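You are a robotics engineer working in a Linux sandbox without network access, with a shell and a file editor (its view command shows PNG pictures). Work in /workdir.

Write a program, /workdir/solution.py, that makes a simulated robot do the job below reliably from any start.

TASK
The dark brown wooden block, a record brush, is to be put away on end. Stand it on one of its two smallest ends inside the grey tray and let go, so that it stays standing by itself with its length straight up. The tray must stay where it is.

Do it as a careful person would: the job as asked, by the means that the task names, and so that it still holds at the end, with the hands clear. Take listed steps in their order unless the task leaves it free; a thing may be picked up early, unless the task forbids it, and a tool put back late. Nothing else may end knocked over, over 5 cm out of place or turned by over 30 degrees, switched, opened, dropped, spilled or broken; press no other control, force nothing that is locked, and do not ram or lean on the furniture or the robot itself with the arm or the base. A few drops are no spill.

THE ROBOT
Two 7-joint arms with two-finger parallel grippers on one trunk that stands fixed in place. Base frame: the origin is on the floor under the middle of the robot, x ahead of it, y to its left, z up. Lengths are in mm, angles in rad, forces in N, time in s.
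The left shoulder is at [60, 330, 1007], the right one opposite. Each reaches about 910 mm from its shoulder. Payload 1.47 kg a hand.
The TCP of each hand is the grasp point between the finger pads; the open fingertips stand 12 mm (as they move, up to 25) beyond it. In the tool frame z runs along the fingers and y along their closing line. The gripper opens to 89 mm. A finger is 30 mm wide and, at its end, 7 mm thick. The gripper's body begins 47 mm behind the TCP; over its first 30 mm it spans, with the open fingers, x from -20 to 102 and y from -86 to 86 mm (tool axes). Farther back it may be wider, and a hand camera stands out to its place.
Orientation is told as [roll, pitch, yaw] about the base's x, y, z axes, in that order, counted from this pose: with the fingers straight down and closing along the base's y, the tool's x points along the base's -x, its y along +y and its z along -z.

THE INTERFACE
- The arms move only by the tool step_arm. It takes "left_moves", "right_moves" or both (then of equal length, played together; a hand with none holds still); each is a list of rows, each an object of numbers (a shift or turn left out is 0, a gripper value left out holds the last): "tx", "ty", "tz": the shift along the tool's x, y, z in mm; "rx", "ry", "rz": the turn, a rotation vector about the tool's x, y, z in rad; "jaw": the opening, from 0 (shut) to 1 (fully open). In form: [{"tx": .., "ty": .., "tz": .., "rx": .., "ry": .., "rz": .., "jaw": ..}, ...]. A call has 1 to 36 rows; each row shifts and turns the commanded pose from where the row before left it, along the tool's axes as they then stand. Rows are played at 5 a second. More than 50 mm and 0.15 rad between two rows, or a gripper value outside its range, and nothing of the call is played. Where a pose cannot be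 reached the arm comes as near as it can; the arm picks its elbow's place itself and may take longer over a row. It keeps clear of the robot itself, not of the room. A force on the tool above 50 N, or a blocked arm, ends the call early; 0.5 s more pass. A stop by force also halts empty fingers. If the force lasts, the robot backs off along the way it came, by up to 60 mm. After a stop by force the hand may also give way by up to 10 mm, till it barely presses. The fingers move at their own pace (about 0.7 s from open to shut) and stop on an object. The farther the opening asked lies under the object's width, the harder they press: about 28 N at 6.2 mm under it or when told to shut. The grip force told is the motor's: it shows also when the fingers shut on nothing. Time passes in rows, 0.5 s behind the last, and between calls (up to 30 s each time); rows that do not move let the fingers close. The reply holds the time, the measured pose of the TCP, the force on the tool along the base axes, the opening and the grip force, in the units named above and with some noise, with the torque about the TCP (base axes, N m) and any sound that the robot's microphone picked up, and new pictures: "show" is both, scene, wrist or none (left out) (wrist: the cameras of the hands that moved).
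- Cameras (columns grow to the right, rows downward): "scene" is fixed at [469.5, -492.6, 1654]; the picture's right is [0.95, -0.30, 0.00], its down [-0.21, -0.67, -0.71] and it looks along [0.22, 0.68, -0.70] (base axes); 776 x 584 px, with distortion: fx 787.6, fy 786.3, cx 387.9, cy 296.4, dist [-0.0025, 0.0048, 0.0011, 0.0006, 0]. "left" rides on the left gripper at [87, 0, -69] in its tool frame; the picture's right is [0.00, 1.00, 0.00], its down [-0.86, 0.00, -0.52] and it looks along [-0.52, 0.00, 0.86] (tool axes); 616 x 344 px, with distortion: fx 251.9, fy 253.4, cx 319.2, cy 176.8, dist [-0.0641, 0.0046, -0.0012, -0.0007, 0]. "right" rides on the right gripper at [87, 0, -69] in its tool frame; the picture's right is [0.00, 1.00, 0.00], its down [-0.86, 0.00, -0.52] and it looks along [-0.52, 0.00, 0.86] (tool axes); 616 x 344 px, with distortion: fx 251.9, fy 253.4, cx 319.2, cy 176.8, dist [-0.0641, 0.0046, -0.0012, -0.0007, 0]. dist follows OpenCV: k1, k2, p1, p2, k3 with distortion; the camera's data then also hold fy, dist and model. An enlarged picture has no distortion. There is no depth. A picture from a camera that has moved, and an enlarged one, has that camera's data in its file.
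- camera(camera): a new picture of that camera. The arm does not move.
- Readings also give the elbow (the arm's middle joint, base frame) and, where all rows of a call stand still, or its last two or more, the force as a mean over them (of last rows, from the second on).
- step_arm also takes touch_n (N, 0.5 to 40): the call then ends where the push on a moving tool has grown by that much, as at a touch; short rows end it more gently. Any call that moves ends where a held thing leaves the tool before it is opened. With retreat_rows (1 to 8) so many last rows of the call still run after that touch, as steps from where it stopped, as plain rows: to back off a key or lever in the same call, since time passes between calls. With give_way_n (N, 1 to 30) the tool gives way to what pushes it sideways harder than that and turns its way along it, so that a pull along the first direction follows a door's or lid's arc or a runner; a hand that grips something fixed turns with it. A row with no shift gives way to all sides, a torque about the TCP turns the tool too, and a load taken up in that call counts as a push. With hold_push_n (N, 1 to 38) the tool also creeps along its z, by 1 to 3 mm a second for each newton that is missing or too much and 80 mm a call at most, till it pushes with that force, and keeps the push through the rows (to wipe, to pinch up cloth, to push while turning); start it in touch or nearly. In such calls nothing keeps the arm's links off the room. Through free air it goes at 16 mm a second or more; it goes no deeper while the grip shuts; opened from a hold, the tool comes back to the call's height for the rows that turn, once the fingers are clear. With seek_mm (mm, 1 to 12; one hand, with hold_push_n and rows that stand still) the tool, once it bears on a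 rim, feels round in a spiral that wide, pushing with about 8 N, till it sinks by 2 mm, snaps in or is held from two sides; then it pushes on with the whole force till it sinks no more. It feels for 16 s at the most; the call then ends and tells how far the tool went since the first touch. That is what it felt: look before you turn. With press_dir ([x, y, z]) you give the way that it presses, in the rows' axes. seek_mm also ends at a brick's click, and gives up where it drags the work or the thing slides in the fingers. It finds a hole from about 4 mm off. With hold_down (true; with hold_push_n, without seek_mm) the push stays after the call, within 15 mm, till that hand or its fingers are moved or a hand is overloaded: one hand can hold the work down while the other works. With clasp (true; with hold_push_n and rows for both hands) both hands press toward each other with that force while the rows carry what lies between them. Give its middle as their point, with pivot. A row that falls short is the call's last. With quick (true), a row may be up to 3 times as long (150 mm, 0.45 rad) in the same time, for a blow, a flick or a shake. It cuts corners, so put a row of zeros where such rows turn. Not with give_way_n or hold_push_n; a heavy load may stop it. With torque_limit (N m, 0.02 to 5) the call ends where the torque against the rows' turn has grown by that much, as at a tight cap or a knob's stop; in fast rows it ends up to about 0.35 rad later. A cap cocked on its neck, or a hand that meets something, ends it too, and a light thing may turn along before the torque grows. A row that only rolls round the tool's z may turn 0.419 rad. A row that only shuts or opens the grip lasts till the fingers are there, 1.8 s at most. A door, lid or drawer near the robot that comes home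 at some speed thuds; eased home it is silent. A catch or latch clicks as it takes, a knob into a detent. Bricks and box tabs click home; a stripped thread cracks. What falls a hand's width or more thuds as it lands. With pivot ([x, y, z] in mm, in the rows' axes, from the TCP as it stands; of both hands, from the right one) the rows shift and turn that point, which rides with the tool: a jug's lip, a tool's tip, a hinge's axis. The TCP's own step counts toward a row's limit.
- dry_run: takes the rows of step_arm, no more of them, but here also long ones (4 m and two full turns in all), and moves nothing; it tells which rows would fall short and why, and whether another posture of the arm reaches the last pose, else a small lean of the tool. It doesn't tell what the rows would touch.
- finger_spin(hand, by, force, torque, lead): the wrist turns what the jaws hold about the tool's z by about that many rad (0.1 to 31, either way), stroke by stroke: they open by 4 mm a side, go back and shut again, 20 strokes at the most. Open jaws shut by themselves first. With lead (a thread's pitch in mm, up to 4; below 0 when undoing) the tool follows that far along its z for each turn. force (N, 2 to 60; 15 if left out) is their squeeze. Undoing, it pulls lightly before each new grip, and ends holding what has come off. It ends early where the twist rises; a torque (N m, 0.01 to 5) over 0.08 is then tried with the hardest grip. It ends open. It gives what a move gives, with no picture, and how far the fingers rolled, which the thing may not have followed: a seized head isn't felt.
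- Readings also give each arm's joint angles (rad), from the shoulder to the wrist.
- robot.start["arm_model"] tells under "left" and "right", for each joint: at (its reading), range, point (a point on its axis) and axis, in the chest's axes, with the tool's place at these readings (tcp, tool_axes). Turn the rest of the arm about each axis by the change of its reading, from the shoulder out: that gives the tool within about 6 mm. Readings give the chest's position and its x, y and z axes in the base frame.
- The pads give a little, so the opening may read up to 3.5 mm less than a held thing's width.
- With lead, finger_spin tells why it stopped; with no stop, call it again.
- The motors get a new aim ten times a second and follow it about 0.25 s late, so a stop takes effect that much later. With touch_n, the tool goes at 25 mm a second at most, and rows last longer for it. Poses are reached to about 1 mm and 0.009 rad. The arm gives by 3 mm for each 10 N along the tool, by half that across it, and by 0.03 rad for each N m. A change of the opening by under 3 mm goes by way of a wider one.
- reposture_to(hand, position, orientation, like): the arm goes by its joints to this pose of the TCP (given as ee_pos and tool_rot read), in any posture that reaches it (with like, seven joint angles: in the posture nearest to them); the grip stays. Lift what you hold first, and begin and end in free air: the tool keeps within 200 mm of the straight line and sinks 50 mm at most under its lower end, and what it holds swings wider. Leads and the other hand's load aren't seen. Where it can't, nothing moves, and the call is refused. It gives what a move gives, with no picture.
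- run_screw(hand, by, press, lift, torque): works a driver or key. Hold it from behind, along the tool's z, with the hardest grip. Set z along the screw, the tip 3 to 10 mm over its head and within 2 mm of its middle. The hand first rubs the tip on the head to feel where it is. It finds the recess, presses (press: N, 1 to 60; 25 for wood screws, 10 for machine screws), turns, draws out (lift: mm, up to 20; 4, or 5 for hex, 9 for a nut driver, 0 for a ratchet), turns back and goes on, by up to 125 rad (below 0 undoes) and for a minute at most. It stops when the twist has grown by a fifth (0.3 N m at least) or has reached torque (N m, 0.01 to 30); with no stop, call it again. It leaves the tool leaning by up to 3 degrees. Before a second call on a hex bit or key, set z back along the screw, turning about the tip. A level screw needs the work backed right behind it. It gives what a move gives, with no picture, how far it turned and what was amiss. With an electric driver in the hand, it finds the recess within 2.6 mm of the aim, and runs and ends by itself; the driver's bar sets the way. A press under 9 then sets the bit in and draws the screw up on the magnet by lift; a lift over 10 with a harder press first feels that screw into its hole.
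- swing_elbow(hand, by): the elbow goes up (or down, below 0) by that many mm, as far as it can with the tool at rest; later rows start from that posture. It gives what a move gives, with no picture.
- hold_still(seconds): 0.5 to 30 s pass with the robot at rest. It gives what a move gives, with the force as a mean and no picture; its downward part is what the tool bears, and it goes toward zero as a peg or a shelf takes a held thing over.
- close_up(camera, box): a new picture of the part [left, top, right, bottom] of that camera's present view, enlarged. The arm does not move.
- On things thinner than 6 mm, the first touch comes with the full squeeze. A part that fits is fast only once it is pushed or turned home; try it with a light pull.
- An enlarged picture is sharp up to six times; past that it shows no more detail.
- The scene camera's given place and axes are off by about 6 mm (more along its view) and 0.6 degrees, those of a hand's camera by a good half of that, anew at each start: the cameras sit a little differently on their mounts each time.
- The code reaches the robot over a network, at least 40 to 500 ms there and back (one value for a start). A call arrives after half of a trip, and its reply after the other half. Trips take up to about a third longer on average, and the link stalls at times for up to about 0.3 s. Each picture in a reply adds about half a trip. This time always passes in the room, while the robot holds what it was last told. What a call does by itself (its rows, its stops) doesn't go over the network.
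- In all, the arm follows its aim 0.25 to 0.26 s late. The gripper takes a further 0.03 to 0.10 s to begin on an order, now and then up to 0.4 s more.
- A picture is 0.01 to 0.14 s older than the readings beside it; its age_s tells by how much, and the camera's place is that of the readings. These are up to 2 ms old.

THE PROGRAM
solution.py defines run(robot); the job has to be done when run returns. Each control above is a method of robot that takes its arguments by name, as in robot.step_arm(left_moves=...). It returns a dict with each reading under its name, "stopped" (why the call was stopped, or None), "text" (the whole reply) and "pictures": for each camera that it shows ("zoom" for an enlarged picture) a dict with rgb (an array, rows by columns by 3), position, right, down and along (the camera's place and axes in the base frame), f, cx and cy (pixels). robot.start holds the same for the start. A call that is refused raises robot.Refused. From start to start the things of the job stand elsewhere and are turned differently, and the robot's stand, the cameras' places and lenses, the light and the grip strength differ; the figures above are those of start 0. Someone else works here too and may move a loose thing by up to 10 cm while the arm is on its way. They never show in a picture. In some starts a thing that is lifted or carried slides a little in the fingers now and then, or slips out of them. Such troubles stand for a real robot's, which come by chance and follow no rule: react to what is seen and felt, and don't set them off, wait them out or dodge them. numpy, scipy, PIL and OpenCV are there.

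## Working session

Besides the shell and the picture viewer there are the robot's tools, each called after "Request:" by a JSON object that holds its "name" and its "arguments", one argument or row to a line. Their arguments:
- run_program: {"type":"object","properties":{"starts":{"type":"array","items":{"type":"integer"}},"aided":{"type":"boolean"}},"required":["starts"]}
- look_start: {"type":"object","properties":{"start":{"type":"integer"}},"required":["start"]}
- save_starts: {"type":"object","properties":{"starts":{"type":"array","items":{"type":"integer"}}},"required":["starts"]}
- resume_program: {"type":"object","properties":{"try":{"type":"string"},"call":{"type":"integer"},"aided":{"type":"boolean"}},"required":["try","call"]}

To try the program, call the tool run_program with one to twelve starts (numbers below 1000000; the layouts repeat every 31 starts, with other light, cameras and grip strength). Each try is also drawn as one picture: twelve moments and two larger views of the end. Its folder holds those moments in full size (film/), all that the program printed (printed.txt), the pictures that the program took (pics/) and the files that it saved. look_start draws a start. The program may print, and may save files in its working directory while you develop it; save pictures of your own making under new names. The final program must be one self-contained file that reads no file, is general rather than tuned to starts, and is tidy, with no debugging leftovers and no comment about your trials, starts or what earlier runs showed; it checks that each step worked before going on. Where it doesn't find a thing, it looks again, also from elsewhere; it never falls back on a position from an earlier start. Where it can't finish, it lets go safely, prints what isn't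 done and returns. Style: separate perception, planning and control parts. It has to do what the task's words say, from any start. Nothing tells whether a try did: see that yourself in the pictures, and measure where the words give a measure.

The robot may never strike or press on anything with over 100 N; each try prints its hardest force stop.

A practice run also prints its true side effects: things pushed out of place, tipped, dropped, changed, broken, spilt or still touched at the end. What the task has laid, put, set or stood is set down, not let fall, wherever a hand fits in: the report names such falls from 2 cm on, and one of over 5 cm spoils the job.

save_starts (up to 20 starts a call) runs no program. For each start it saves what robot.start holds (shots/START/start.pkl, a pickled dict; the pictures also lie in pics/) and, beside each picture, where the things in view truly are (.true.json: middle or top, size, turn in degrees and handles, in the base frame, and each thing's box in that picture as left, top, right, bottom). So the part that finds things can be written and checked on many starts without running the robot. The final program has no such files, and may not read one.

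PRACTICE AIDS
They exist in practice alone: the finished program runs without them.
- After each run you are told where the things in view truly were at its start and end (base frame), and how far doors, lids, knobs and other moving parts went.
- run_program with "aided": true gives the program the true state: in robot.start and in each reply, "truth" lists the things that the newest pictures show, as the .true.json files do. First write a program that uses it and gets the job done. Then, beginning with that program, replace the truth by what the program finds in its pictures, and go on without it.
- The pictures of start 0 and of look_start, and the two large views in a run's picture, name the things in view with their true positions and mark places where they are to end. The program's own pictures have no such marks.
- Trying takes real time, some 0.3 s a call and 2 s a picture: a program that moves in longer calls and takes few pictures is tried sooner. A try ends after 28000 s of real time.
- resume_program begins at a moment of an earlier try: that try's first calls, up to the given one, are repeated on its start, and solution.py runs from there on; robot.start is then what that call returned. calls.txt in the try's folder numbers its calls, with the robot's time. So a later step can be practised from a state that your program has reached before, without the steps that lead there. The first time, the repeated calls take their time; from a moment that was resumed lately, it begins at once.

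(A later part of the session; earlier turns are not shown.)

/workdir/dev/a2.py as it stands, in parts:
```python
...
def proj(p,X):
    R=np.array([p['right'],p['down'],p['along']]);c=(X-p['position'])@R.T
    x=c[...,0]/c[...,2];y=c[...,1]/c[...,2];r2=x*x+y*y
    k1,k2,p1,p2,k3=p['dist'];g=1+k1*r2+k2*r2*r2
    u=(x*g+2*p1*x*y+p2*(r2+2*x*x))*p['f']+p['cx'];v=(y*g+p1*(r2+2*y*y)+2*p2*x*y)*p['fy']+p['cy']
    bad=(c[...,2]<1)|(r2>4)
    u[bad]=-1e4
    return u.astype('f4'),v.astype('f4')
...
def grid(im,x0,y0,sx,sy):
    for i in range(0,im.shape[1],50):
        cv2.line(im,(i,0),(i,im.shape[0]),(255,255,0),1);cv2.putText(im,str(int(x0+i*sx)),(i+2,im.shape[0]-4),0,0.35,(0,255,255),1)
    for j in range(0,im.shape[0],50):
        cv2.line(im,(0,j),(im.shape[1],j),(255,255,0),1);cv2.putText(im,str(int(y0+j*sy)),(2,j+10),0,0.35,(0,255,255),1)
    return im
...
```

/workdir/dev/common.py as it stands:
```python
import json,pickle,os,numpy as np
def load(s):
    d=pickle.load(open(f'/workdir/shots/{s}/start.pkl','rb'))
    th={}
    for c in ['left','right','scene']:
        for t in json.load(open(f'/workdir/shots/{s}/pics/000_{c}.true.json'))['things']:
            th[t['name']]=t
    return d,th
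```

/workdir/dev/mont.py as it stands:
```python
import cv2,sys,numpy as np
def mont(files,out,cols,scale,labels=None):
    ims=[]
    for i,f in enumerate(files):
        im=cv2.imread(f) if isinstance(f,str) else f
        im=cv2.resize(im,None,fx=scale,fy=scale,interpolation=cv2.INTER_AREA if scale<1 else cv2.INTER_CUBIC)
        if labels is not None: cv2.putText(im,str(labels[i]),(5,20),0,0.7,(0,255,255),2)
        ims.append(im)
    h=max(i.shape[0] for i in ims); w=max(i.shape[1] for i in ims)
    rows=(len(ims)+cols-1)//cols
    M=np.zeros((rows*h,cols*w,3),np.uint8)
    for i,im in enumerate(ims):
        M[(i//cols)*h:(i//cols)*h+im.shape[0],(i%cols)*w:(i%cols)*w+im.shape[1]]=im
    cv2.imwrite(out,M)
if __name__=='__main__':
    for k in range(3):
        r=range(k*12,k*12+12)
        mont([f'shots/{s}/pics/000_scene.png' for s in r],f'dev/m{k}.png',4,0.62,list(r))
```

```bash
cd /workdir/runs/003_start1; ls . pics film; cat calls.txt | cut -c1-200; cut -c1-330 printed.txt | grep -v '^right_\|^chest' | head -60; cd ../../dev; python3 -c "
from mont import *
import glob
f=sorted(glob.glob('../runs/003_start1/pics/*zoom*.png'));print(f)
mont(f[:4],'m4.png',2,1)"
```

```text
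.:
calls.txt
film
film.png
log.pkl
pics
printed.txt
solution.py

film:
00_0s.png
01_6s.png
02_6s.png
03_7s.png
04_7s.png
05_10s.png
06_10s.png
07_14s.png
08_14s.png
09_17s.png
10_17s.png
11_20s.png

pics:
000_left.json
000_left.png
000_right.json
000_right.png
000_scene.json
000_scene.png
005_left.json
005_left.png
005_scene.json
005_scene.png
006_zoom.json
006_zoom.png
007_left.json
007_left.png
007_scene.json
007_scene.png
008_zoom.json
008_zoom.png
010_left.json
010_left.png
010_scene.json
010_scene.png
011_zoom.json
011_zoom.png
012_left.json
012_left.png
012_scene.json
012_scene.png
013_zoom.json
013_zoom.png
014_zoom.json
014_zoom.png
015_right.json
015_right.png
1 0.3 s dry_run
2 0.7 s dry_run
3 5.7 s reposture_to
4 6.9 s step_arm
5 7.8 s close_up
6 9.5 s step_arm
7 10.4 s close_up
8 13.3 s reposture_to
9 14.4 s step_arm
10 15.3 s close_up
11 17.3 s step_arm
12 18.1 s close_up
13 18.7 s close_up
14 19.3 s camera
== dry {'stopped': None, 'left hand would fall short': 'row 1, 2, 3 (row 1: the arm is stretched; short by 5.0 mm and 0.0 rad; no clear posture reaches the last pose from here)', 'truth': [{'name': 'record brush', 'centre': [829.0, 42.0, 866.0], 'size': [104.0, 34.0, 32.0], 'yaw': 53.0, 'tilt': 0, 'foot_top_z': [850.0, 882.0]}, 
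left hand would fall short: row 1, 2, 3 (row 1: the arm is stretched; short by 5.0 mm and 0.0 rad; no clear posture reaches the last pose from here)
== dry2 {'stopped': None, 'every row is in reach': '', 'truth': [{'name': 'record brush', 'centre': [829.0, 42.0, 866.0], 'size': [104.0, 34.0, 32.0], 'yaw': 53.0, 'tilt': 0, 'foot_top_z': [850.0, 882.0]}, {'name': 'recycling tray', 'centre': [757.0, 120.0, 865.0], 'size': [160.0, 140.0, 30.0], 'yaw': 45.0, 'tilt': 0, 'foot_top_
every row is in reach
== rep {'stopped': None, 'clock': 5.7, 'truth': [{'name': 'record brush', 'centre': [829.0, 42.0, 866.0], 'size': [104.0, 34.0, 32.0], 'yaw': 53.0, 'tilt': 0, 'foot_top_z': [850.0, 882.0]}, {'name': 'recycling tray', 'centre': [757.0, 120.0, 865.0], 'size': [160.0, 140.0, 30.0], 'yaw': 45.0, 'tilt': 0, 'foot_top_z': [850.0, 880.
clock: 5.7
left_ee_pos: [520.4, 199.9, 1049.4]
left_tool_rot: [-0.002, -0.002, -1.569]
left_force: [0.9, -0.4, -0.3]
left_moment: [0.02, 0.01, 0.04]
left_grip_width: 88.8
left_finger_force: 0.1
left_joint angles: [-1.696, -1.098, 1.159, 1.716, 1.018, 1.864, 1.117]
left_elbow: [137.8, 85.6, 1155.3]
== step {'stopped': None, 'clock': 6.9, "left joints allow a turn about the tool's z of": [5.585, -2.094], 'truth': [{'name': 'record brush', 'centre': [829.0, 42.0, 866.0], 'size': [104.0, 34.0, 32.0], 'yaw': 53.0, 'tilt': 0, 'foot_top_z': [850.0, 882.0]}, {'name': 'recycling tray', 'centre': [757.0, 120.0, 865.0], 'size': [160
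== zoom {'stopped': None, '2.64 times; it has an f, cx and cy of its own': '', 'truth': [{'name': 'record brush', 'centre': [829.0, 42.0, 866.0], 'size': [104.0, 34.0, 32.0], 'yaw': 53.0, 'tilt': 0, 'foot_top_z': [850.0, 882.0]}, {'name': 'recycling tray', 'centre': [757.0, 120.0, 865.0], 'size': [160.0, 140.0, 30.0], 'yaw': 45.
2.64 times; it has an f, cx and cy of its own
{'position': array([1108.4,  101.4, 1583.5]), 'right': array([-0.0739,  0.9973,  0.    ]), 'down': array([ 0.7537,  0.0559, -0.6548]), 'along': array([-0.653 , -0.0484, -0.7558]), 'f': 1614.4, 'cx': 75.7, 'cy': 589.8, 'age_s': 0.023, 'rgb': (584, 776, 3)} [376, 74, 636, 294]
== step {'stopped': None, 'clock': 9.5, "left joints allow a turn about the tool's z of": [5.585, -2.094], 'truth': [{'name': 'record brush', 'centre': [829.0, 42.0, 866.0], 'size': [104.0, 34.0, 32.0], 'yaw': 53.0, 'tilt': 0, 'foot_top_z': [850.0, 882.0]}, {'name': 'recycling tray', 'centre': [757.0, 120.0, 865.0], 'size': [160
== zoom {'stopped': None, '2.64 times; it has an f, cx and cy of its own': '', 'truth': [{'name': 'record brush', 'centre': [829.0, 42.0, 866.0], 'size': [104.0, 34.0, 32.0], 'yaw': 53.0, 'tilt': 0, 'foot_top_z': [850.0, 882.0]}, {'name': 'recycling tray', 'centre': [757.0, 120.0, 865.0], 'size': [160.0, 140.0, 30.0], 'yaw': 45.
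2.64 times; it has an f, cx and cy of its own
{'position': array([1108.4,  101.4, 1583.5]), 'right': array([-0.0739,  0.9973,  0.    ]), 'down': array([ 0.7537,  0.0559, -0.6548]), 'along': array([-0.653 , -0.0484, -0.7558]), 'f': 1614.4, 'cx': 75.7, 'cy': 589.8, 'age_s': 0.033, 'rgb': (584, 776, 3)} [376, 74, 636, 294]
== rep {'stopped': None, 'clock': 13.3, 'truth': [{'name': 'record brush', 'centre': [829.0, 42.0, 866.0], 'size': [104.0, 34.0, 32.0], 'yaw': 53.0, 'tilt': 0, 'foot_top_z': [850.0, 882.0]}, {'name': 'recycling tray', 'centre': [757.0, 120.0, 865.0], 'size': [160.0, 140.0, 30.0], 'yaw': 45.0, 'tilt': 0, 'foot_top_z': [850.0, 880
clock: 13.3
left_ee_pos: [559.8, 199.8, 999.5]
left_tool_rot: [-0.004, -0.002, 3.138]
left_force: [0.2, 0.5, -0.1]
left_moment: [0.01, -0.01, -0.01]
left_grip_width: 35.9
left_finger_force: 0.0
left_joint angles: [-0.379, 0.176, 0.688, 1.777, -0.12, 1.232, 0.34]
left_elbow: [158.9, 332.9, 1288.1]
== step {'stopped': None, 'clock': 14.4, "left joints allow a turn about the tool's z of": [4.014, -2.793], 'truth': [{'name': 'record brush', 'centre': [829.0, 42.0, 866.0], 'size': [104.0, 34.0, 32.0], 'yaw': 53.0, 'tilt': 0, 'foot_top_z': [850.0, 882.0]}, {'name': 'recycling tray', 'centre': [757.0, 120.0, 865.0], 'size': [16
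== zoom {'stopped': None, '2.64 times; it has an f, cx and cy of its own': '', 'truth': [{'name': 'record brush', 'centre': [829.0, 42.0, 866.0], 'size': [104.0, 34.0, 32.0], 'yaw': 53.0, 'tilt': 0, 'foot_top_z': [850.0, 882.0]}, {'name': 'recycling tray', 'centre': [757.0, 120.0, 865.0], 'size': [160.0, 140.0, 30.0], 'yaw': 45.
== step {'stopped': None, 'clock': 17.3, "left joints allow a turn about the tool's z of": [4.014, -2.793], 'truth': [{'name': 'record brush', 'centre': [829.0, 42.0, 866.0], 'size': [104.0, 34.0, 32.0], 'yaw': 53.0, 'tilt': 0, 'foot_top_z': [850.0, 882.0]}, {'name': 'recycling tray', 'centre': [757.0, 120.0, 865.0], 'size': [16
== zoom {'stopped': None, '2.64 times; it has an f, cx and cy of its own': '', 'truth': [{'name': 'record brush', 'centre': [829.0, 42.0, 866.0], 'size': [104.0, 34.0, 32.0], 'yaw': 53.0, 'tilt': 0, 'foot_top_z': [850.0, 882.0]}, {'name': 'recycling tray', 'centre': [757.0, 120.0, 865.0], 'size': [160.0, 140.0, 30.0], 'yaw': 45.
== wzoom {'stopped': None, '1.70 times; it has an f, cx and cy of its own': '', 'truth': [{'name': 'record brush', 'centre': [829.0, 42.0, 866.0], 'size': [104.0, 34.0, 32.0], 'yaw': 53.0, 'tilt': 0, 'foot_top_z': [850.0, 882.0]}, {'name': 'recycling tray', 'centre': [757.0, 120.0, 865.0], 'size': [160.0, 140.0, 30.0], 'yaw': 45
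{'position': array([ 646.9,  198.8, 1069.2]), 'right': array([-2.0e-04, -1.0e+00, -1.2e-03]), 'down': array([-8.557e-01, -5.000e-04,  5.176e-01]), 'along': array([-0.5176,  0.0011, -0.8557]), 'f': 427.3, 'cx': 324.2, 'cy': 131.8, 'age_s': 0.044, 'rgb': (346, 616, 3)}
== cam {'stopped': None, 'taken': '', 'truth': [{'name': 'record brush', 'centre': [829.0, 42.0, 866.0], 'size': [104.0, 34.0, 32.0], 'yaw': 53.0, 'tilt': 0, 'foot_top_z': [850.0, 882.0]}, {'name': 'recycling tray', 'centre': [757.0, 120.0, 865.0], 'size': [160.0, 140.0, 30.0], 'yaw': 45.0, 'tilt': 0, 'foot_top_z': [850.0, 880.0
taken
['../runs/003_start1/pics/006_zoom.png', '../runs/003_start1/pics/008_zoom.png', '../runs/003_start1/pics/011_zoom.png', '../runs/003_start1/pics/013_zoom.png', '../runs/003_start1/pics/014_zoom.png']
```

View /workdir/dev/m4.png

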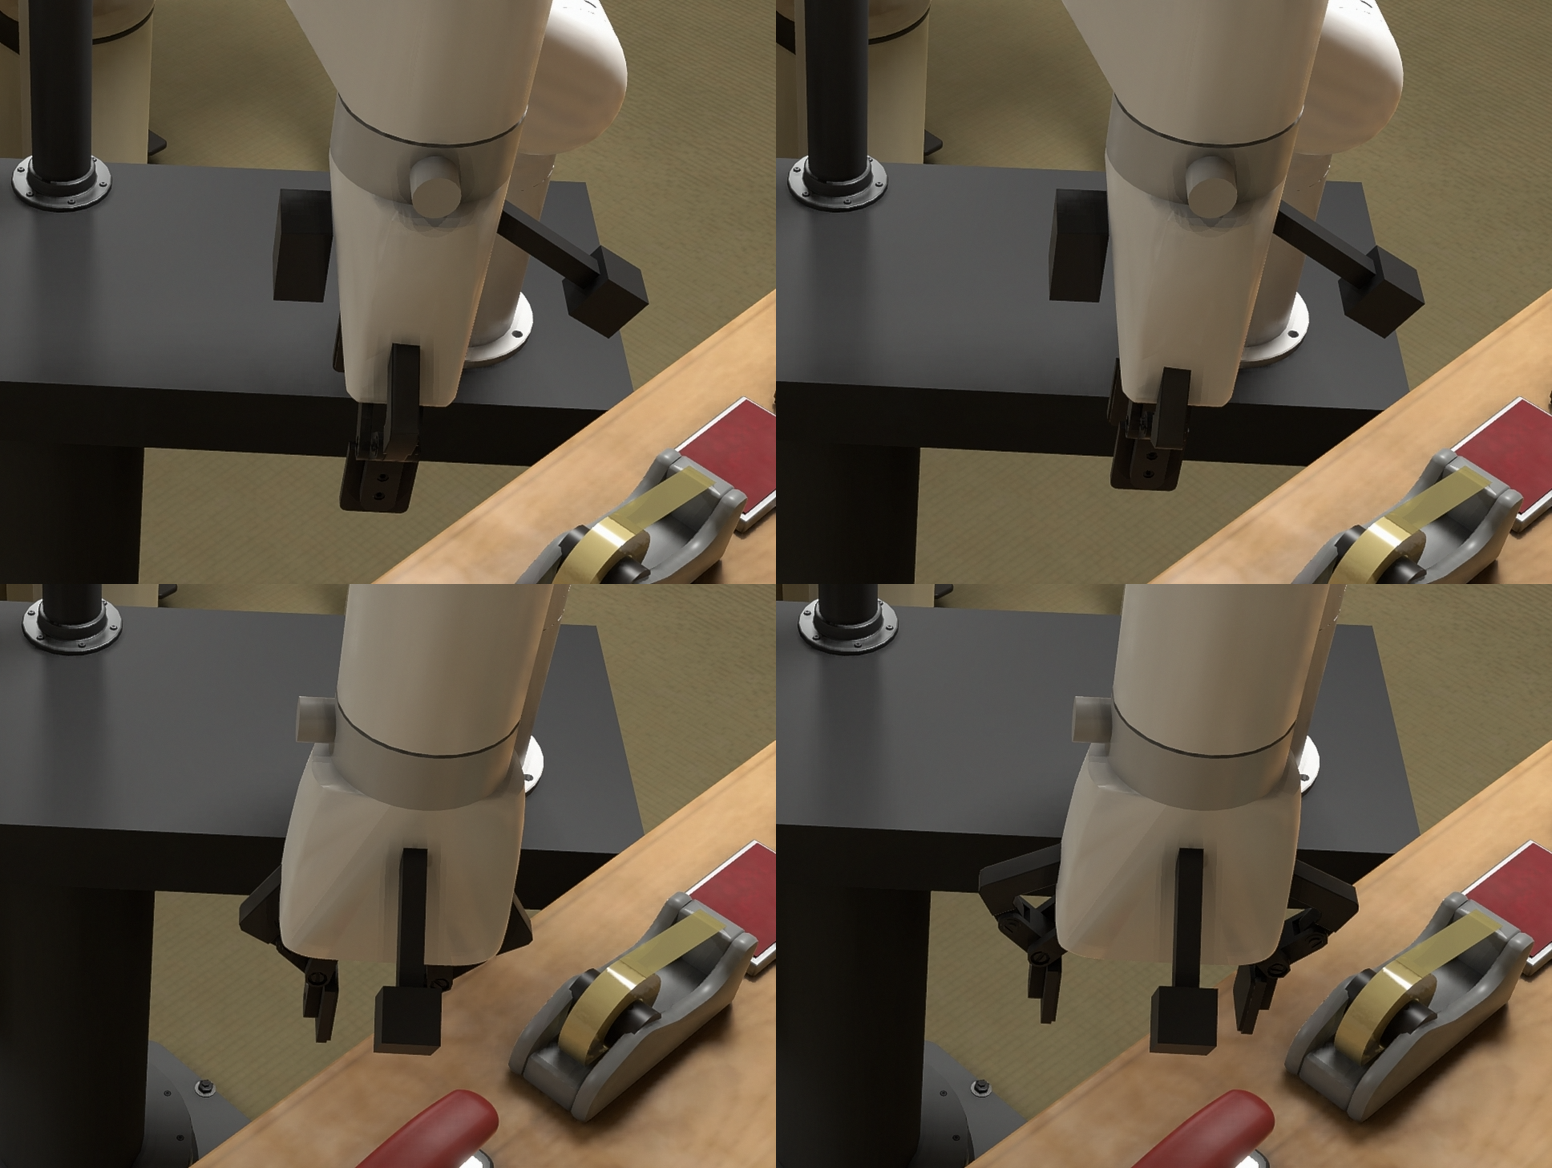

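```bash
cd /workdir/dev; cat > a3.py <<'E'
from a2 import *
from scipy.spatial.transform import Rotation as Ro
log=pickle.load(open('../runs/003_start1/log.pkl','rb'))
ims=[]
for i,(tag,r) in enumerate(log):
    if tag=='step': last=r
    if tag=='zoom':
        p=dict(r['pictures']['zoom']);p['dist']=np.zeros(5);p['fy']=p['f']
        R=Ro.from_euler('xyz',last['left_tool_rot']).as_matrix()@np.diag([-1,1,-1.])
        j,i2=np.mgrid[0:650,0:650]
        a=-130+i2*0.4; z=-220+j*0.4
        side=len(ims)<2
        X=np.dstack([a,0*a,z]) if side else np.dstack([0*a+12,a,z])
        im=cv2.remap(p['rgb'][...,::-1].copy(),*proj(p,X@R.T+last['left_ee_pos']),1)
        im=((im/255.)**0.55*255).astype('u1')
        ims.append(grid(im,-130,-220,.4,.4))
        print(last['left_grip_width'])
mont([ims[0],ims[2],ims[3]],'m4.png',3,1)
E
python3 a3.py
```

```text
88.8
35.9
35.9
88.6
```

View /workdir/dev/m4.png

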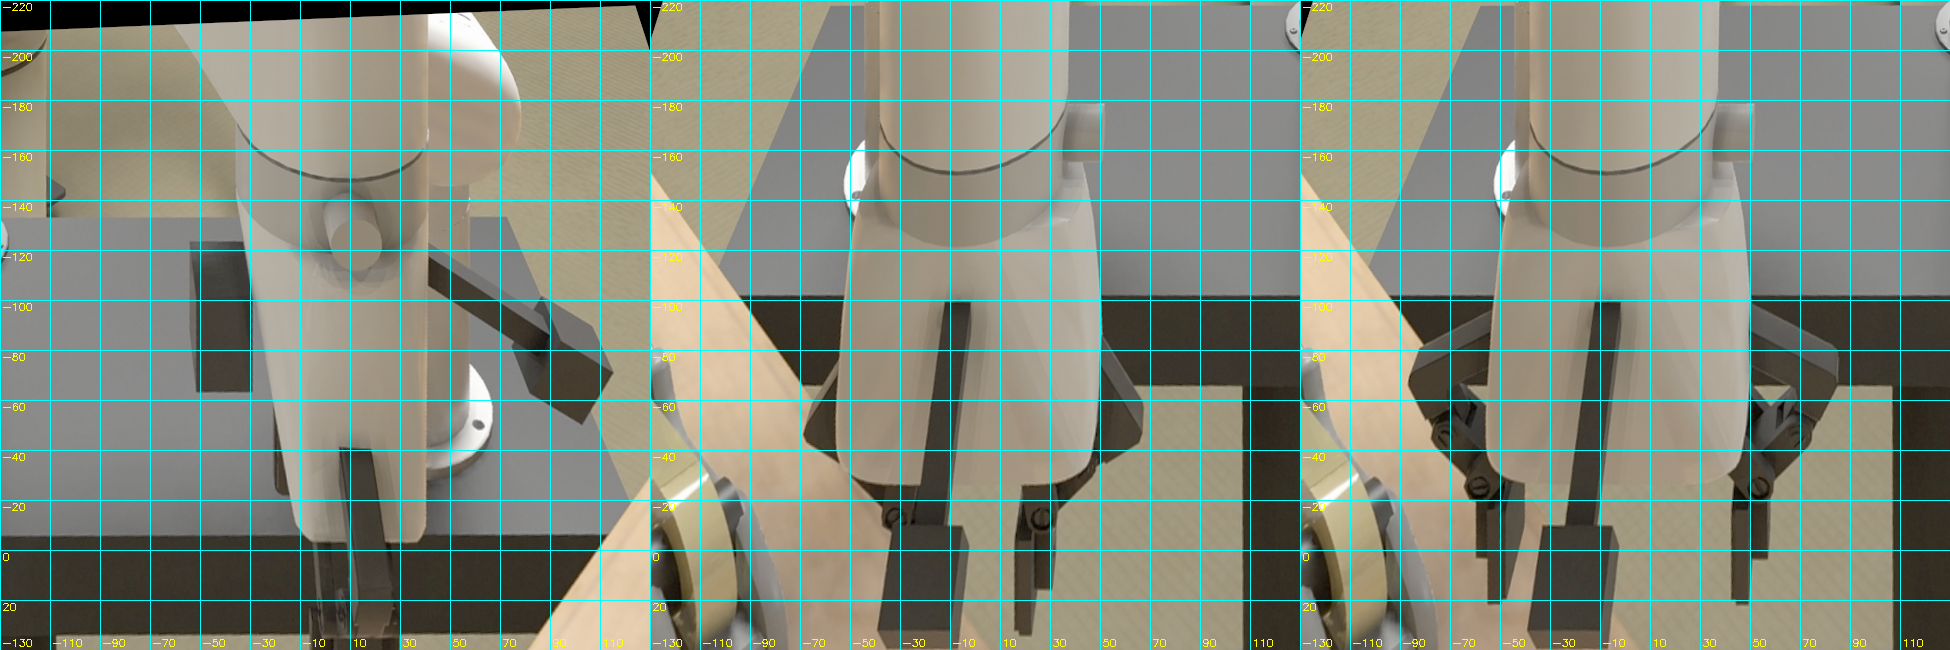

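```bash
cd /workdir/dev; cat > a4.py <<'E'
from common import *
def margin(S,p,z):
    v=p-S; n=v-(v*z).sum(-1,keepdims=True)*z; n/=np.linalg.norm(n,axis=-1,keepdims=True)
    return 648.8-np.linalg.norm(v-246.8*z-76*n,axis=-1)
for s in range(31):
    d,th=load(s);b=th['record brush']
    out=f'{s:2d}'
    for nm,S in (('L',np.array([60,330,1007.])),('R',np.array([60,-330,1007.]))):
        v=np.array(b['centre'])-S; az=np.arctan2(v[1],v[0]); y=np.radians(b['yaw'])
        if np.cos(y-az)<0: y+=np.pi
        mis=(y-az+np.pi)%(2*np.pi)-np.pi
        u=np.array([np.cos(y),np.sin(y),0])
        out+=f' | {nm} {np.degrees(mis):4.0f}:'
        for sdep,phi in ((20,0),(5,0),(8,15),(8,30),(8,45),(8,60)):
            ph=min(np.radians(phi),abs(mis))*np.sign(mis)
            best=max((margin(S,np.array(b['centre'])+[0,0,12]-u*(52-sdep),np.array([np.cos(y-ph)*np.sin(t),np.sin(y-ph)*np.sin(t),-np.cos(t)])),t) for t in np.radians([45,50,55,60,65]))
            out+=f' {best[0]:4.0f}'
    print(out)
E
python3 a4.py
```

```text
 0 | L   -8:   35   50   47   47   47   47 | R  -51:  -34  -27   10   33   39   39
 1 | L   74:  -63  -63   -8   39   71   85 | R   27:   60   72   81   81   81   81
 2 | L   58:  -49  -45   -0   30   43   44 | R   11:  156  170  167  167  167  167
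 3 | L   36:  137  147  167  173  172  172 | R   -9:    5   19   17   17   17   17
 4 | L   75: -114 -114  -59  -12   21   37 | R   31:   27   38   51   53   53   53
 5 | L  -29:   73   85   96   97   97   97 | R  -77:  -36  -37   17   67  104  124
 6 | L  -31:  -26  -14   -2    1    1    1 | R  -73: -112 -112  -57  -11   20   34
 7 | L   52:   17   22   62   86   94   94 | R    5:   99  113  110  110  110  110
 8 | L  -53:    6   12   52   77   84   85 | R   79:  -39  -41   13   64  103  124
 9 | L   21:  123  136  138  138  138  138 | R  -28:  109  121  131  131  131  131
10 | L  -78: -125 -126  -71  -21   16   36 | R   57:  -56  -51   -8   22   34   35
11 | L  -66:  -90  -88  -37    2   25   31 | R   70: -107 -106  -52   -9   18   28
12 | L  -49:  -24  -17   18   37   41   41 | R   86: -115 -118  -68  -14   31   60
13 | L   32:   22   33   48   50   50   50 | R  -16:  298  312  310  310  310  310
14 | L   48:   46   53   88  107  110  110 | R    0:  112  127  124  124  124  124
15 | L   18:   29   43   43   43   43   43 | R  -24:  -49  -36  -31  -31  -31  -31
16 | L   32:   57   69   83   85   85   85 | R  -14:   65   80   78   78   78   78
17 | L  -60:  -18  -14   33   67   83   86 | R   72:  -57  -57   -2   44   75   88
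18 | L  -86: -121 -124  -74  -19   25   55 | R   49:  -18  -11   24   43   47   47
19 | L  -51:  -37  -31    7   28   34   34 | R   88: -261 -264 -214 -159 -115  -85
20 | L   38:   -7    3   25   32   32   32 | R   -3:  -60  -45  -48  -48  -48  -48
21 | L   65:   53   54  107  148  171  176 | R   12:  185  200  197  197  197  197
22 | L   -5:   78   93   90   90   90   90 | R  -50:  -28  -22   15   36   41   41
23 | L   56:   49   53   98  127  138  138 | R   10:   34   49   46   46   46   46
24 | L   88: -153 -157 -108  -52   -6   25 | R   41:   84   93  121  132  132  132
25 | L  -76: -156 -156 -101  -54  -20   -4 | R   60:  -39  -36   11   45   61   63
26 | L   86:  -76  -79  -29   26   71  101 | R   37:   78   88  109  116  116  116
27 | L   74:  -86  -87  -31   16   48   63 | R   31:  -39  -27  -14  -12  -12  -12
28 | L   31:   95  107  120  123  122  122 | R  -17:  128  142  141  141  141  141
29 | L   -6:   91  106  103  103  103  103 | R  -48: -109 -101  -68  -50  -46  -46
30 | L  -89: -165 -169 -120  -64  -18   14 | R   48:  -48  -41   -7   10   14   14
```

```bash
cd /workdir; cat > solution.py <<'E'
import numpy as np, pickle
from scipy.spatial.transform import Rotation
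FLIP=np.diag([-1.,1,-1])
class Arm:
    def __init__(s,start,hand):
        m=start['arm_model'][hand]; C=np.array(start['chest axes']).T; o=np.array(start['chest position'])
        s.at=np.array(m['at']); s.lo,s.hi=np.array(m['range']).T
        s.P=np.array(m['point'])@C.T+o; s.A=np.array(m['axis'])@C.T; s.A/=np.linalg.norm(s.A,axis=1,keepdims=True)
        s.tcp=C@m['tcp']+o; s.R0=Rotation.from_matrix(C@np.array(m['tool_axes']).T).as_matrix()
    def fk(s,q):
        R=np.eye(3);t=np.zeros(3);P=[];A=[]
        for i in range(7):
            P.append(R@s.P[i]+t);A.append(R@s.A[i])
            Q=Rotation.from_rotvec(s.A[i]*(q[i]-s.at[i])).as_matrix()
            t=t+R@(s.P[i]-Q@s.P[i]);R=R@Q
        return R@s.tcp+t,R@s.R0,np.array(P),np.array(A)
    def ik(s,p,R,q):
        q=np.array(q,float)
        for _ in range(200):
            x,Q,P,A=s.fk(q)
            e=np.r_[p-x,200*Rotation.from_matrix(R@Q.T).as_rotvec()]
            if np.linalg.norm(e)<0.05: break
            J=np.r_[np.cross(A,x-P).T,200*A.T]
            d=J.T@np.linalg.solve(J@J.T+25*np.eye(6),e)
            q=np.clip(q+d*min(1,0.2/np.abs(d).max()),s.lo,s.hi)
        return q,np.linalg.norm(e)
def tool(az,th):
    z=np.array([np.cos(az)*np.sin(th),np.sin(az)*np.sin(th),-np.cos(th)]);x=np.array([np.cos(az)*np.cos(th),np.sin(az)*np.cos(th),np.sin(th)])
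    return np.c_[x,np.cross(z,x),z]
def rows(p0,R0,p1,R1,step=30,rs=0.1):
    rv=Rotation.from_matrix(R0.T@R1).as_rotvec();n=int(max(1,np.ceil(np.linalg.norm(p1-p0)/step),np.ceil(np.linalg.norm(rv)/rs)))
    out=[]
    for i in range(n):
        R=R0@Rotation.from_rotvec(rv*i/n).as_matrix()
        out.append(dict(zip(['tx','ty','tz','rx','ry','rz'],map(float,np.r_[R.T@(p1-p0)/n,rv/n]))))
    return out
def run(robot):
    log=[];h='left';arm=Arm(robot.start,h)
    def pose(r): return np.array(r[h+'_ee_pos']),Rotation.from_euler('xyz',r[h+'_tool_rot']).as_matrix()@FLIP
    def keep(tag,r,tp=None,tR=None):
        log.append((tag,r))
        if h+'_ee_pos' in r:
            p,R=pose(r);x,Q,P,A=arm.fk(np.array(r[h+'_joint angles']))
            print(tag,r['clock'],r['stopped'],p,'err',None if tp is None else ((p-tp).round(1),Rotation.from_matrix(R@tR.T).as_rotvec().round(3)),'fk',(x-p).round(1),'W',P[4].round(),r[h+'_joint angles'],r[h+'_force'],[ (k,v) for k,v in r.items() if not k.startswith(('left_','right_','chest','left j')) and k not in('truth','pictures','text','clock','stopped')])
        return r
    for az,th,p in ((-0.45,55,[830,-80,960]),(0.2,52,[800,-80,960]),):
        p=np.array(p,float);R=tool(az,np.radians(th))
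        q,e=arm.ik(p,R,[0.45,0.8,0,2.5,0,0.6,0]);print('ik',q.round(3),e)
        r=keep('rep',robot.reposture_to(hand=h,position=p.tolist(),orientation=Rotation.from_matrix(R@FLIP).as_euler('xyz').tolist(),like=q.tolist()),p,R)
        r=keep('still',robot.step_arm(left_moves=[{},{}],show='both'),p,R)
        p1=p+[18,-8,-60]
        r=keep('down',robot.step_arm(left_moves=rows(p,R,p1,R,15)+[{},{}],show='both'),p1,R)
        p2=p1+[0,0,-40]
        r=keep('touch',robot.step_arm(left_moves=rows(p1,R,p2,R,3),touch_n=4,show='both'),p2,R); print(r['text'][:300])
        keep('zoom',robot.close_up(camera='scene',box=[100,100,600,480]))
        keep('cam',robot.camera(camera='right'))
        r=keep('still',robot.step_arm(left_moves=[{},{},{}]),p2,R)
        pc,Rc=pose(r)
        r=keep('up',robot.step_arm(left_moves=rows(pc,Rc,p,R,20)),p,R)
    pickle.dump(log,open('log.pkl','wb'))
E
```

```text
(no output)
```

Request:
{"name": "run_program", "arguments": {
  "starts": [18]
}}

```text
start 18: the program ran to its end; ended at 26 s after 16 calls; force stops 0; side effects: none; picture: runs/004_start18/film.png
truly, at the start (base frame, mm): record brush middle [847.0, 61.0, 866.0], turned -105.0 degrees; recycling tray middle [686.0, 120.0, 865.0], turned 45.0 degrees; stapler arm middle [524.0, 225.0, 891.0], turned to -0.0 degrees (shut 0.0, open 9.0); tape dispenser middle [375.0, 375.0, 886.0], turned -45.0 degrees; stapler middle [523.0, 226.0, 866.0], turned -45.0 degrees; ink pad middle [262.0, 474.0, 856.0], turned -45.0 degrees
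truly, at the end (base frame, mm): record brush middle [847.0, 61.0, 866.0], turned -105.0 degrees; recycling tray middle [686.0, 120.0, 865.0], turned 45.0 degrees; stapler middle [523.0, 226.0, 866.0], turned -45.0 degrees; stapler arm middle [524.0, 225.0, 891.0], turned to -0.0 degrees (shut 0.0, open 9.0)
truly, parts that move: stapler arm turns from 0 (shut) to 9 (open) degrees: -0 at the start, -0 to -0 on the way, -0 at the end
ock: 10.4
left_ee_pos: [847.9, -88.5, 869.0]
left_tool_rot: [0.0, 0.96, 2.69]
left_force: [-0.7, -0.1, 1.3]
left_moment: [0.01, 0.0, 0.01]
left_grip_width: 88.7
left_finger_force: 0.0
left_joint angles: [0.504, 1.484, -0.063, 0.4, -0.007, 0.298, 0.086]
left_elbow: [320.4, 190.2, 981.8]
right_ee_po
still 12.0 None [848.1 -88.2 869. ] err (array([ 0.1, -0.2,  9. ]), array([-0., -0.,  0.])) fk [-0.1  0.1 -0.3] W [630.  25. 948.] [0.503, 1.484, -0.063, 0.401, -0.007, 0.298, 0.086] [0.4, -0.9, 0.5] []
up 13.8 None [830.5 -80.1 960.6] err (array([ 0.5, -0.1,  0.6]), array([-0., -0.,  0.])) fk [ 0.2 -0.1 -0.7] W [ 613.   33. 1040.] [0.517, 1.066, -0.054, 0.909, -0.026, 0.209, 0.087] [-0.1, -0.2, 0.6] []
ik [ 0.732  1.247 -0.407  0.481 -0.392  0.865  1.088] 0.030265823165723873
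rep 15.7 None [800.1 -79.8 959.7] err (array([ 0.1,  0.2, -0.3]), array([-0.002, -0.001, -0.001])) fk [ 0.3 -0.1  0.2] W [ 575.  -57. 1083.] [0.747, 1.25, -0.468, 0.49, -0.326, 0.853, 1.075] [0.6, 0.8, 0.6] []
still 16.7 None [799.7 -79.8 959.8] err (array([-0.3,  0.2, -0.2]), array([ 0.001, -0.   , -0.001])) fk [-0.1 -1.   0. ] W [ 574.  -58. 1083.] [0.749, 1.25, -0.468, 0.49, -0.328, 0.855, 1.073] [0.5, -0.3, -0.2] []
down 18.6 None [801.9 -78.3 947.5] err (array([-16.1,   9.7,  47.5]), array([ 0.001, -0.   , -0.001])) fk [-0.3 -0.8 -0.9] W [ 575.  -58. 1068.] [0.803, 1.279, -0.677, 0.534, -0.098, 0.808, 1.026] [0.9, -0.2, 0.4] [('left hand out of reach, approached as far as the arm can', 'row 2 (row 2: the arm is stretched; short by 14.0 mm and 0.0 rad)')]
touch 22.1 None [801.3 -78.8 906.1] err (array([-16.7,   9.2,  46.1]), array([ 0.001, -0.001, -0.001])) fk [ 0.  -0.2 -0.5] W [ 576.  -56. 1029.] [0.834, 1.299, -0.691, 0.632, -0.115, 0.716, 1.082] [0.0, 0.6, 0.3] []
clock: 22.1
left_ee_pos: [801.3, -78.8, 906.1]
left_tool_rot: [-0.002, 0.909, -2.944]
left_force: [0.0, 0.6, 0.3]
left_moment: [0.03, 0.01, 0.03]
left_grip_width: 88.7
left_finger_force: 0.0
left_joint angles: [0.834, 1.299, -0.691, 0.632, -0.115, 0.716, 1.082]
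left_elbow: [282.3, 134.2, 1045.3]
rig
still 24.5 None [801.4 -78.5 905.7] err (array([-16.6,   9.5,  45.7]), array([ 0.001, -0.   , -0.001])) fk [ 0.3  0.2 -0.1] W [ 576.  -56. 1029.] [0.833, 1.299, -0.691, 0.632, -0.115, 0.716, 1.08] [-0.2, 0.5, -0.5] []
up 25.9 None [799.8 -79.9 962.5] err (array([-0.2,  0.1,  2.5]), array([-0.006,  0.   , -0.001])) fk [ 0.3 -0.3 -0.2] W [ 573.  -59. 1083.] [0.796, 1.264, -0.665, 0.511, -0.099, 0.834, 1.016] [0.2, -0.3, -0.3] []
```

```bash
cd /workdir/runs/004_start18; head -5 printed.txt | cut -c1-400; ls pics | grep png | tr '\n' ' '; cd ../../dev; python3 -c "
from mont import *
import glob
P='../runs/004_start18/pics/'
z=sorted(glob.glob(P+'*zoom*.png'));l=sorted(glob.glob(P+'*left*.png'));r=sorted(glob.glob(P+'*right*.png'))
mont([z[0],z[1],l[1],r[1]],'m4.png',2,1)"
```

```text
ik [ 0.511  1.061 -0.043  0.918 -0.054  0.205  0.107] 0.00038922625647964433
rep 3.8 None [829.8 -79.8 960.3] err (array([-0.2,  0.2,  0.3]), array([-0.002,  0.001, -0.001])) fk [ 0.5  0.2 -0.2] W [ 612.   34. 1039.] [0.515, 1.061, -0.051, 0.918, -0.033, 0.204, 0.093] [-0.3, 0.0, 0.1] []
still 4.9 None [829.8 -79.8 960.2] err (array([-0.2,  0.2,  0.2]), array([-0., -0.,  0.])) fk [ 0.5  0.2 -0.1] W [ 612.   34. 1039.] [0.515, 1.061, -0.051, 0.918, -0.035, 0.204, 0.093] [0.3, 0.7, 0.1] []
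down 7.0 None [847.5 -87.4 900.3] err (array([-0.5,  0.6,  0.3]), array([-0., -0.,  0.])) fk [ 0.3  0.3 -0.5] W [630.  26. 979.] [0.503, 1.337, -0.047, 0.583, -0.03, 0.264, 0.091] [0.2, -1.0, -0.3] []
touch 10.4 stopped in row 14 (left hand): the force on the tool changed by as much as was asked; the commanded pose now lies on the row's line, as far along as the tool got [847.9 -88.5 869. ] err (array([-0.1, -0.5,  9. ]), array([-0.   , -0.   , -0.002])) fk [-0.2 -0.5  0.3] W [629.  24. 948.] [0.504, 1.484, -0.063, 0.4, -0.007, 0.298, 0.086] [-0.7, -0.1, 1.3] [('stopped in row 14 (left hand)', 
000_left.png 000_right.png 000_scene.png 002_left.png 002_scene.png 003_left.png 003_scene.png 004_left.png 004_scene.png 005_zoom.png 006_right.png 011_left.png 011_scene.png 012_left.png 012_scene.png 013_left.png 013_scene.png 014_zoom.png 015_right.png 
```

View /workdir/dev/m4.png

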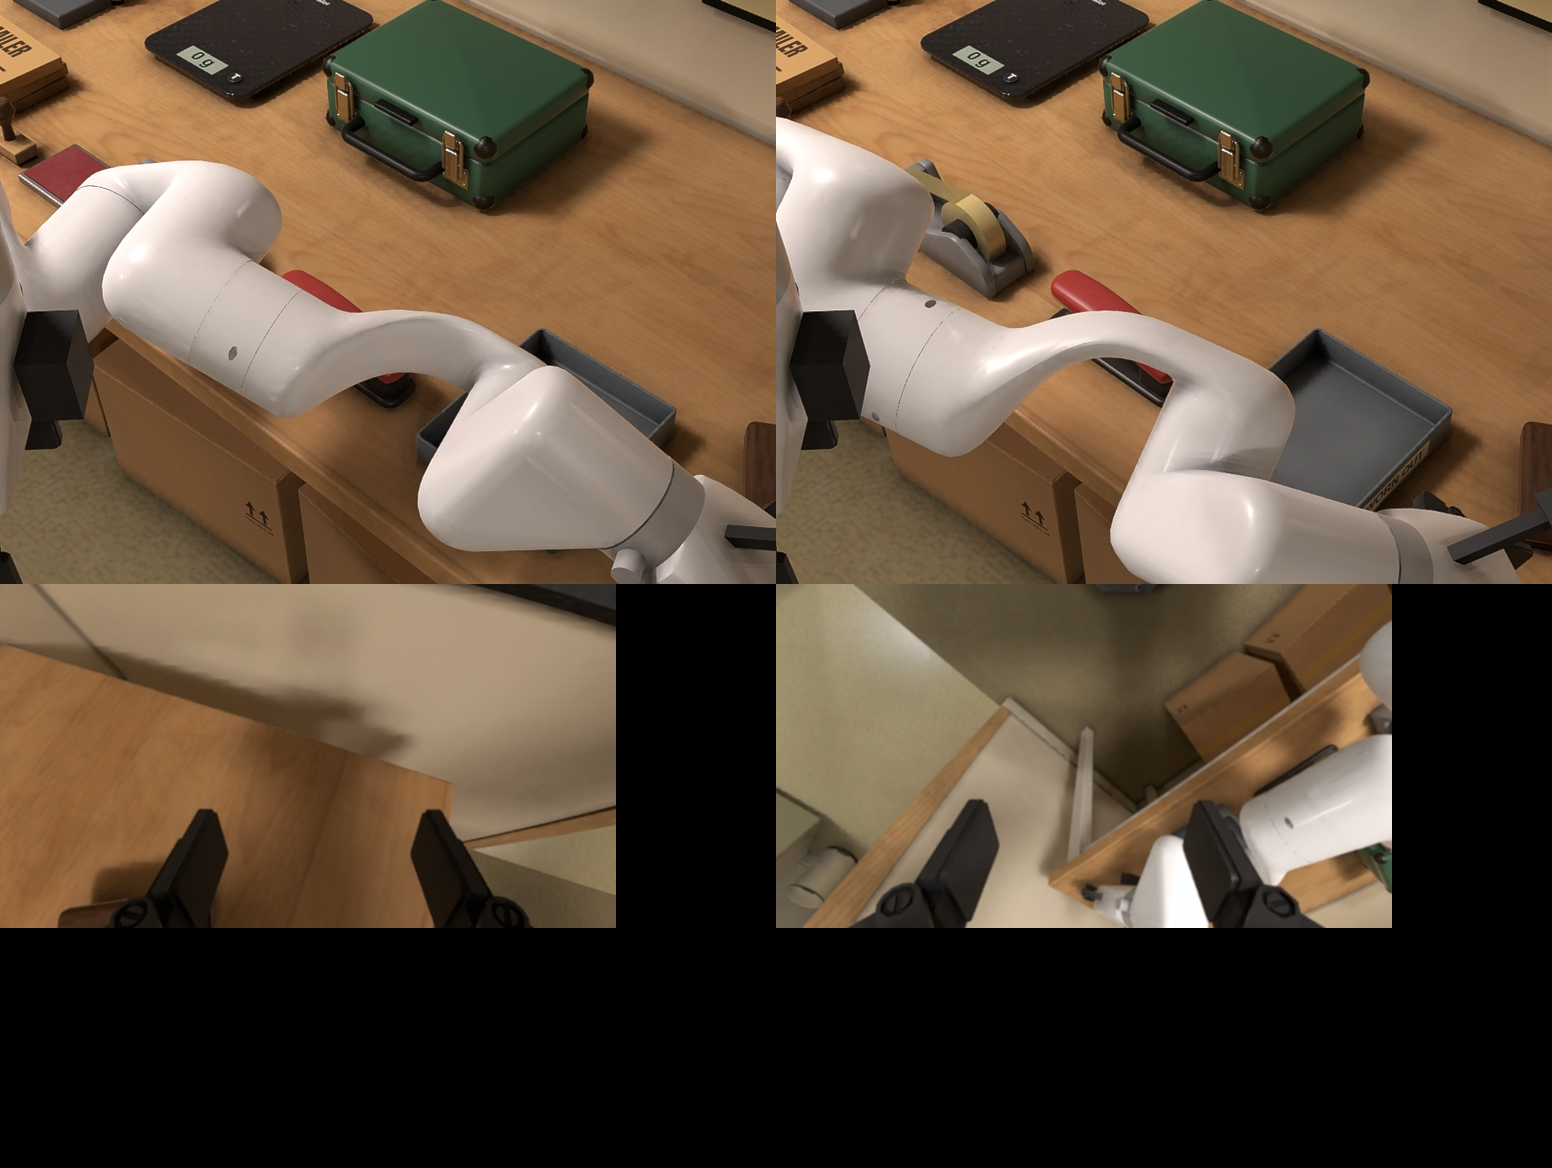

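```bash
cd /workdir/dev; cp ../solution.py probe2.py; cat > a5.py <<'E'
from a2 import *
from probe2 import *
def spheres(arm,q):
    x,R,P,A=arm.fk(np.array(q)); S,E,W=P[1],P[3],P[4]; out=[]
    up=(P[2]-S)/293; f=A[4]*np.sign(A[4]@(W-E)); sg=np.sign
    for t in (60,120,180): out.append((S+up*t,52))
    out+= [(S+up*240+A[3]*SE*45+(E-P[2])*.5,50),(E+A[3]*SE*70,50),(E+A[3]*SE*20,50),(E,48)]
    for t in (335,300,265,230,195,160): out.append((W-f*t,47))
    out+=[(W-f*115+A[5]*SW*35,36),(W-f*70+A[5]*SW*62,34),(W+A[5]*SW*62,42),(W+A[5]*SW*30,42),(W-A[5]*SW*2,42)]
    for t in (160,200,240,265): out.append((x-R[:,2]*t,40))
    out.append(((W+x-R[:,2]*200)/2,42))
    return out
import sys
SE,SW=int(sys.argv[1]),int(sys.argv[2])
log=pickle.load(open('../runs/004_start18/log.pkl','rb'))
arm=Arm(load(18)[0],'left');ims=[]
for tag,r in log:
    if 'left_ee_pos' in r: last=r
    if tag in('zoom','cam'):
        p=dict(list(r['pictures'].values())[0]);p.setdefault('dist',np.zeros(5));p.setdefault('fy',p['f'])
        im=p['rgb'][...,::-1].copy()
        for c,rad in spheres(arm,last['left_joint angles']):
            v=c-p['position'];d=np.linalg.norm(v);v/=d;a=np.cross(v,[0,0,1]);a/=np.linalg.norm(a);b=np.cross(v,a);t=np.linspace(0,6.28,40)[:,None]
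            u,w=proj(p,c+rad*(np.cos(t)*a+np.sin(t)*b))
            if (u>-5000).all(): cv2.polylines(im,[np.c_[u,w].astype('i4')],1,(255,0,0),1)
        ims.append(im)
        x,R,P,A=arm.fk(np.array(last['left_joint angles']));print(A[3],A[5])
mont([ims[0],ims[2],cv2.resize(ims[1],None,fx=1.25,fy=1.25),cv2.resize(ims[3],None,fx=1.25,fy=1.25)],'m4.png',2,0.85)
for h in('left','right'):
    a=Arm(load(18)[0],h);x,R,P,A=a.fk(np.array([0,1.2,0,.7,0,.3,0]));print(h,A.round(2).tolist(),R.round(2).tolist())
E
python3 a5.py 1 1
```

```text
[0.47720488 0.87654731 0.06277197] [0.47888455 0.87513071 0.06939626]
[0.47720488 0.87654731 0.06277197] [0.47888455 0.87513071 0.06939626]
[0.45576242 0.64446781 0.6139559 ] [0.44006585 0.56639583 0.69680544]
[0.45576242 0.64446781 0.6139559 ] [0.44006585 0.56639583 0.69680544]
left [[0.0, 0.0, -1.0], [0.0, 1.0, 0.0], [-0.93, -0.0, -0.36], [-0.0, 1.0, 0.0], [-0.95, -0.0, 0.32], [-0.0, 1.0, 0.0], [-0.81, 0.0, 0.59]] [[0.59, 0.0, 0.81], [0.0, -1.0, -0.0], [0.81, 0.0, -0.59]]
right [[0.0, 0.0, 1.0], [0.0, 1.0, 0.0], [0.93, -0.0, 0.36], [0.0, 1.0, -0.0], [0.95, -0.0, -0.32], [0.0, 1.0, -0.0], [0.81, -0.0, -0.59]] [[0.59, -0.0, 0.81], [0.0, -1.0, -0.0], [0.81, 0.0, -0.59]]
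```

View /workdir/dev/m4.png

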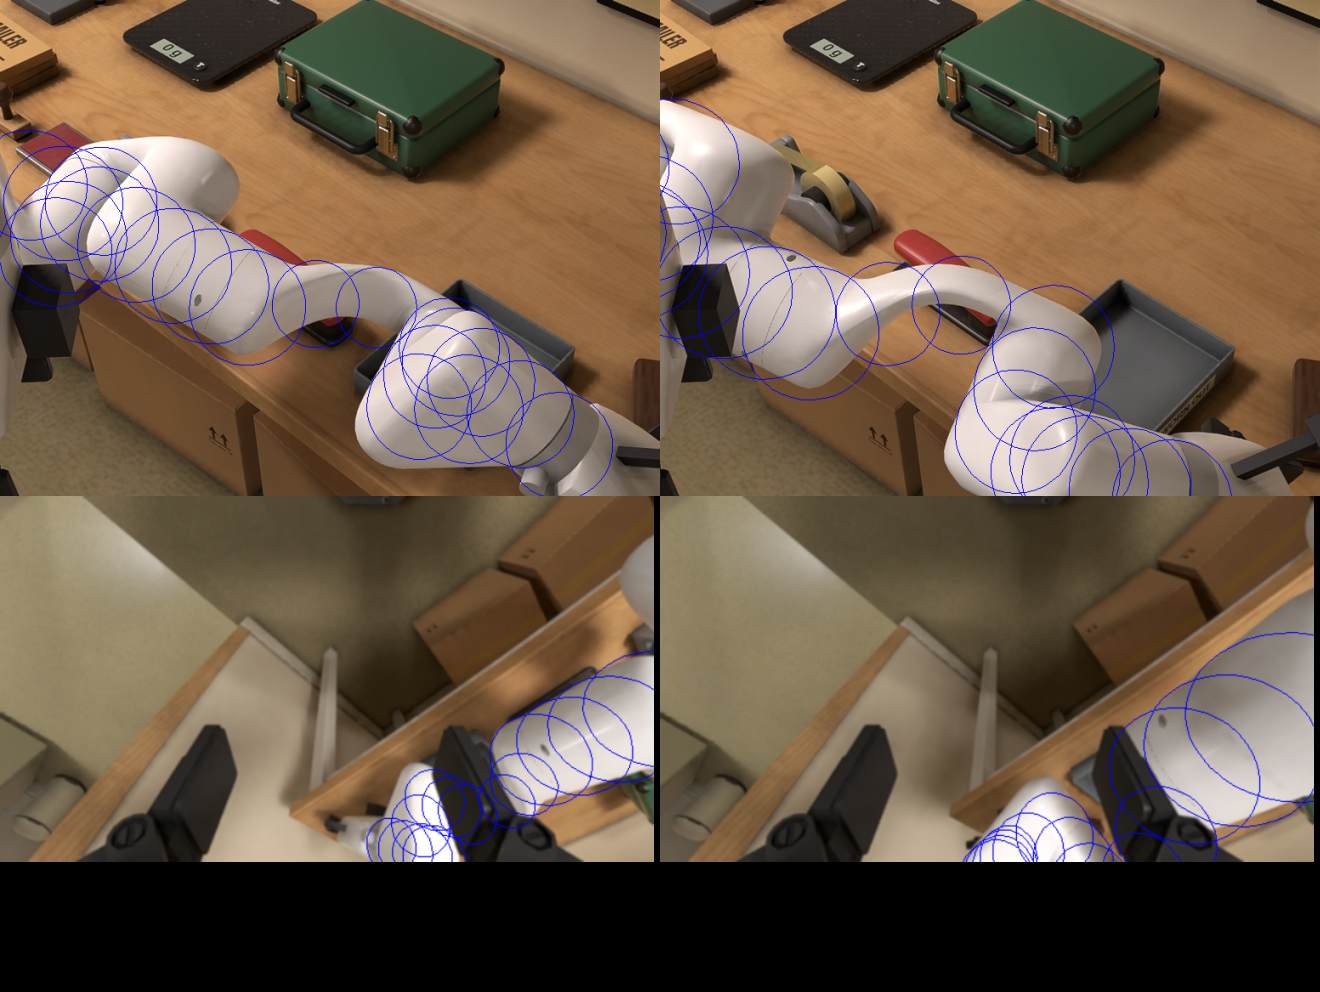

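```bash
cd /workdir/dev; cat > a6.py <<'E'
from a2 import *
from probe2 import *
log=pickle.load(open('../runs/004_start18/log.pkl','rb'))
arm=Arm(load(18)[0],'left');ims=[]
for tag,r in log:
    if tag=='touch':
        p=r['pictures']['scene'];im=cv2.resize(p['rgb'][...,::-1],None,fx=2,fy=2)
        x,R,P,A=arm.fk(np.array(r['left_joint angles']));print(P.round(),A.round(2),r['left_elbow'])
        for i in (2,3,4,5):
            u,v=proj(p,np.array([P[i],P[i]+100*A[i]]));a,b=np.c_[u,v].astype(int)*2
            cv2.arrowedLine(im,tuple(a),tuple(b),(255,0,0),2);cv2.putText(im,str(i),tuple(a),0,0.8,(0,0,255),2)
        ims.append(im[200:900,:900])
mont(ims,'m4.png',2,.8)
E
python3 a6.py
```

```text
[[  60.  330. 1007.]
 [  60.  330. 1007.]
 [ 316.  189. 1032.]
 [ 321.  190.  980.]
 [ 629.   24.  948.]
 [ 629.   24.  948.]
 [ 737.  -35.  955.]] [[ 0.    0.   -1.  ]
 [ 0.48  0.88  0.  ]
 [-0.87  0.48 -0.09]
 [ 0.48  0.88  0.06]
 [-0.84  0.44  0.31]
 [ 0.48  0.88  0.07]
 [-0.74  0.36  0.57]] [320.4, 190.2, 981.8]
[[  60.  330. 1007.]
 [  60.  330. 1007.]
 [ 250.  121. 1086.]
 [ 282.  135. 1047.]
 [ 576.  -56. 1029.]
 [ 576.  -56. 1029.]
 [ 686. -102.  998.]] [[ 0.    0.   -1.  ]
 [ 0.74  0.67  0.  ]
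 [-0.65  0.71 -0.27]
 [ 0.46  0.64  0.61]
 [-0.88  0.41  0.22]
 [ 0.44  0.57  0.7 ]
 [-0.77 -0.16  0.62]] [282.3, 134.2, 1045.3]
```

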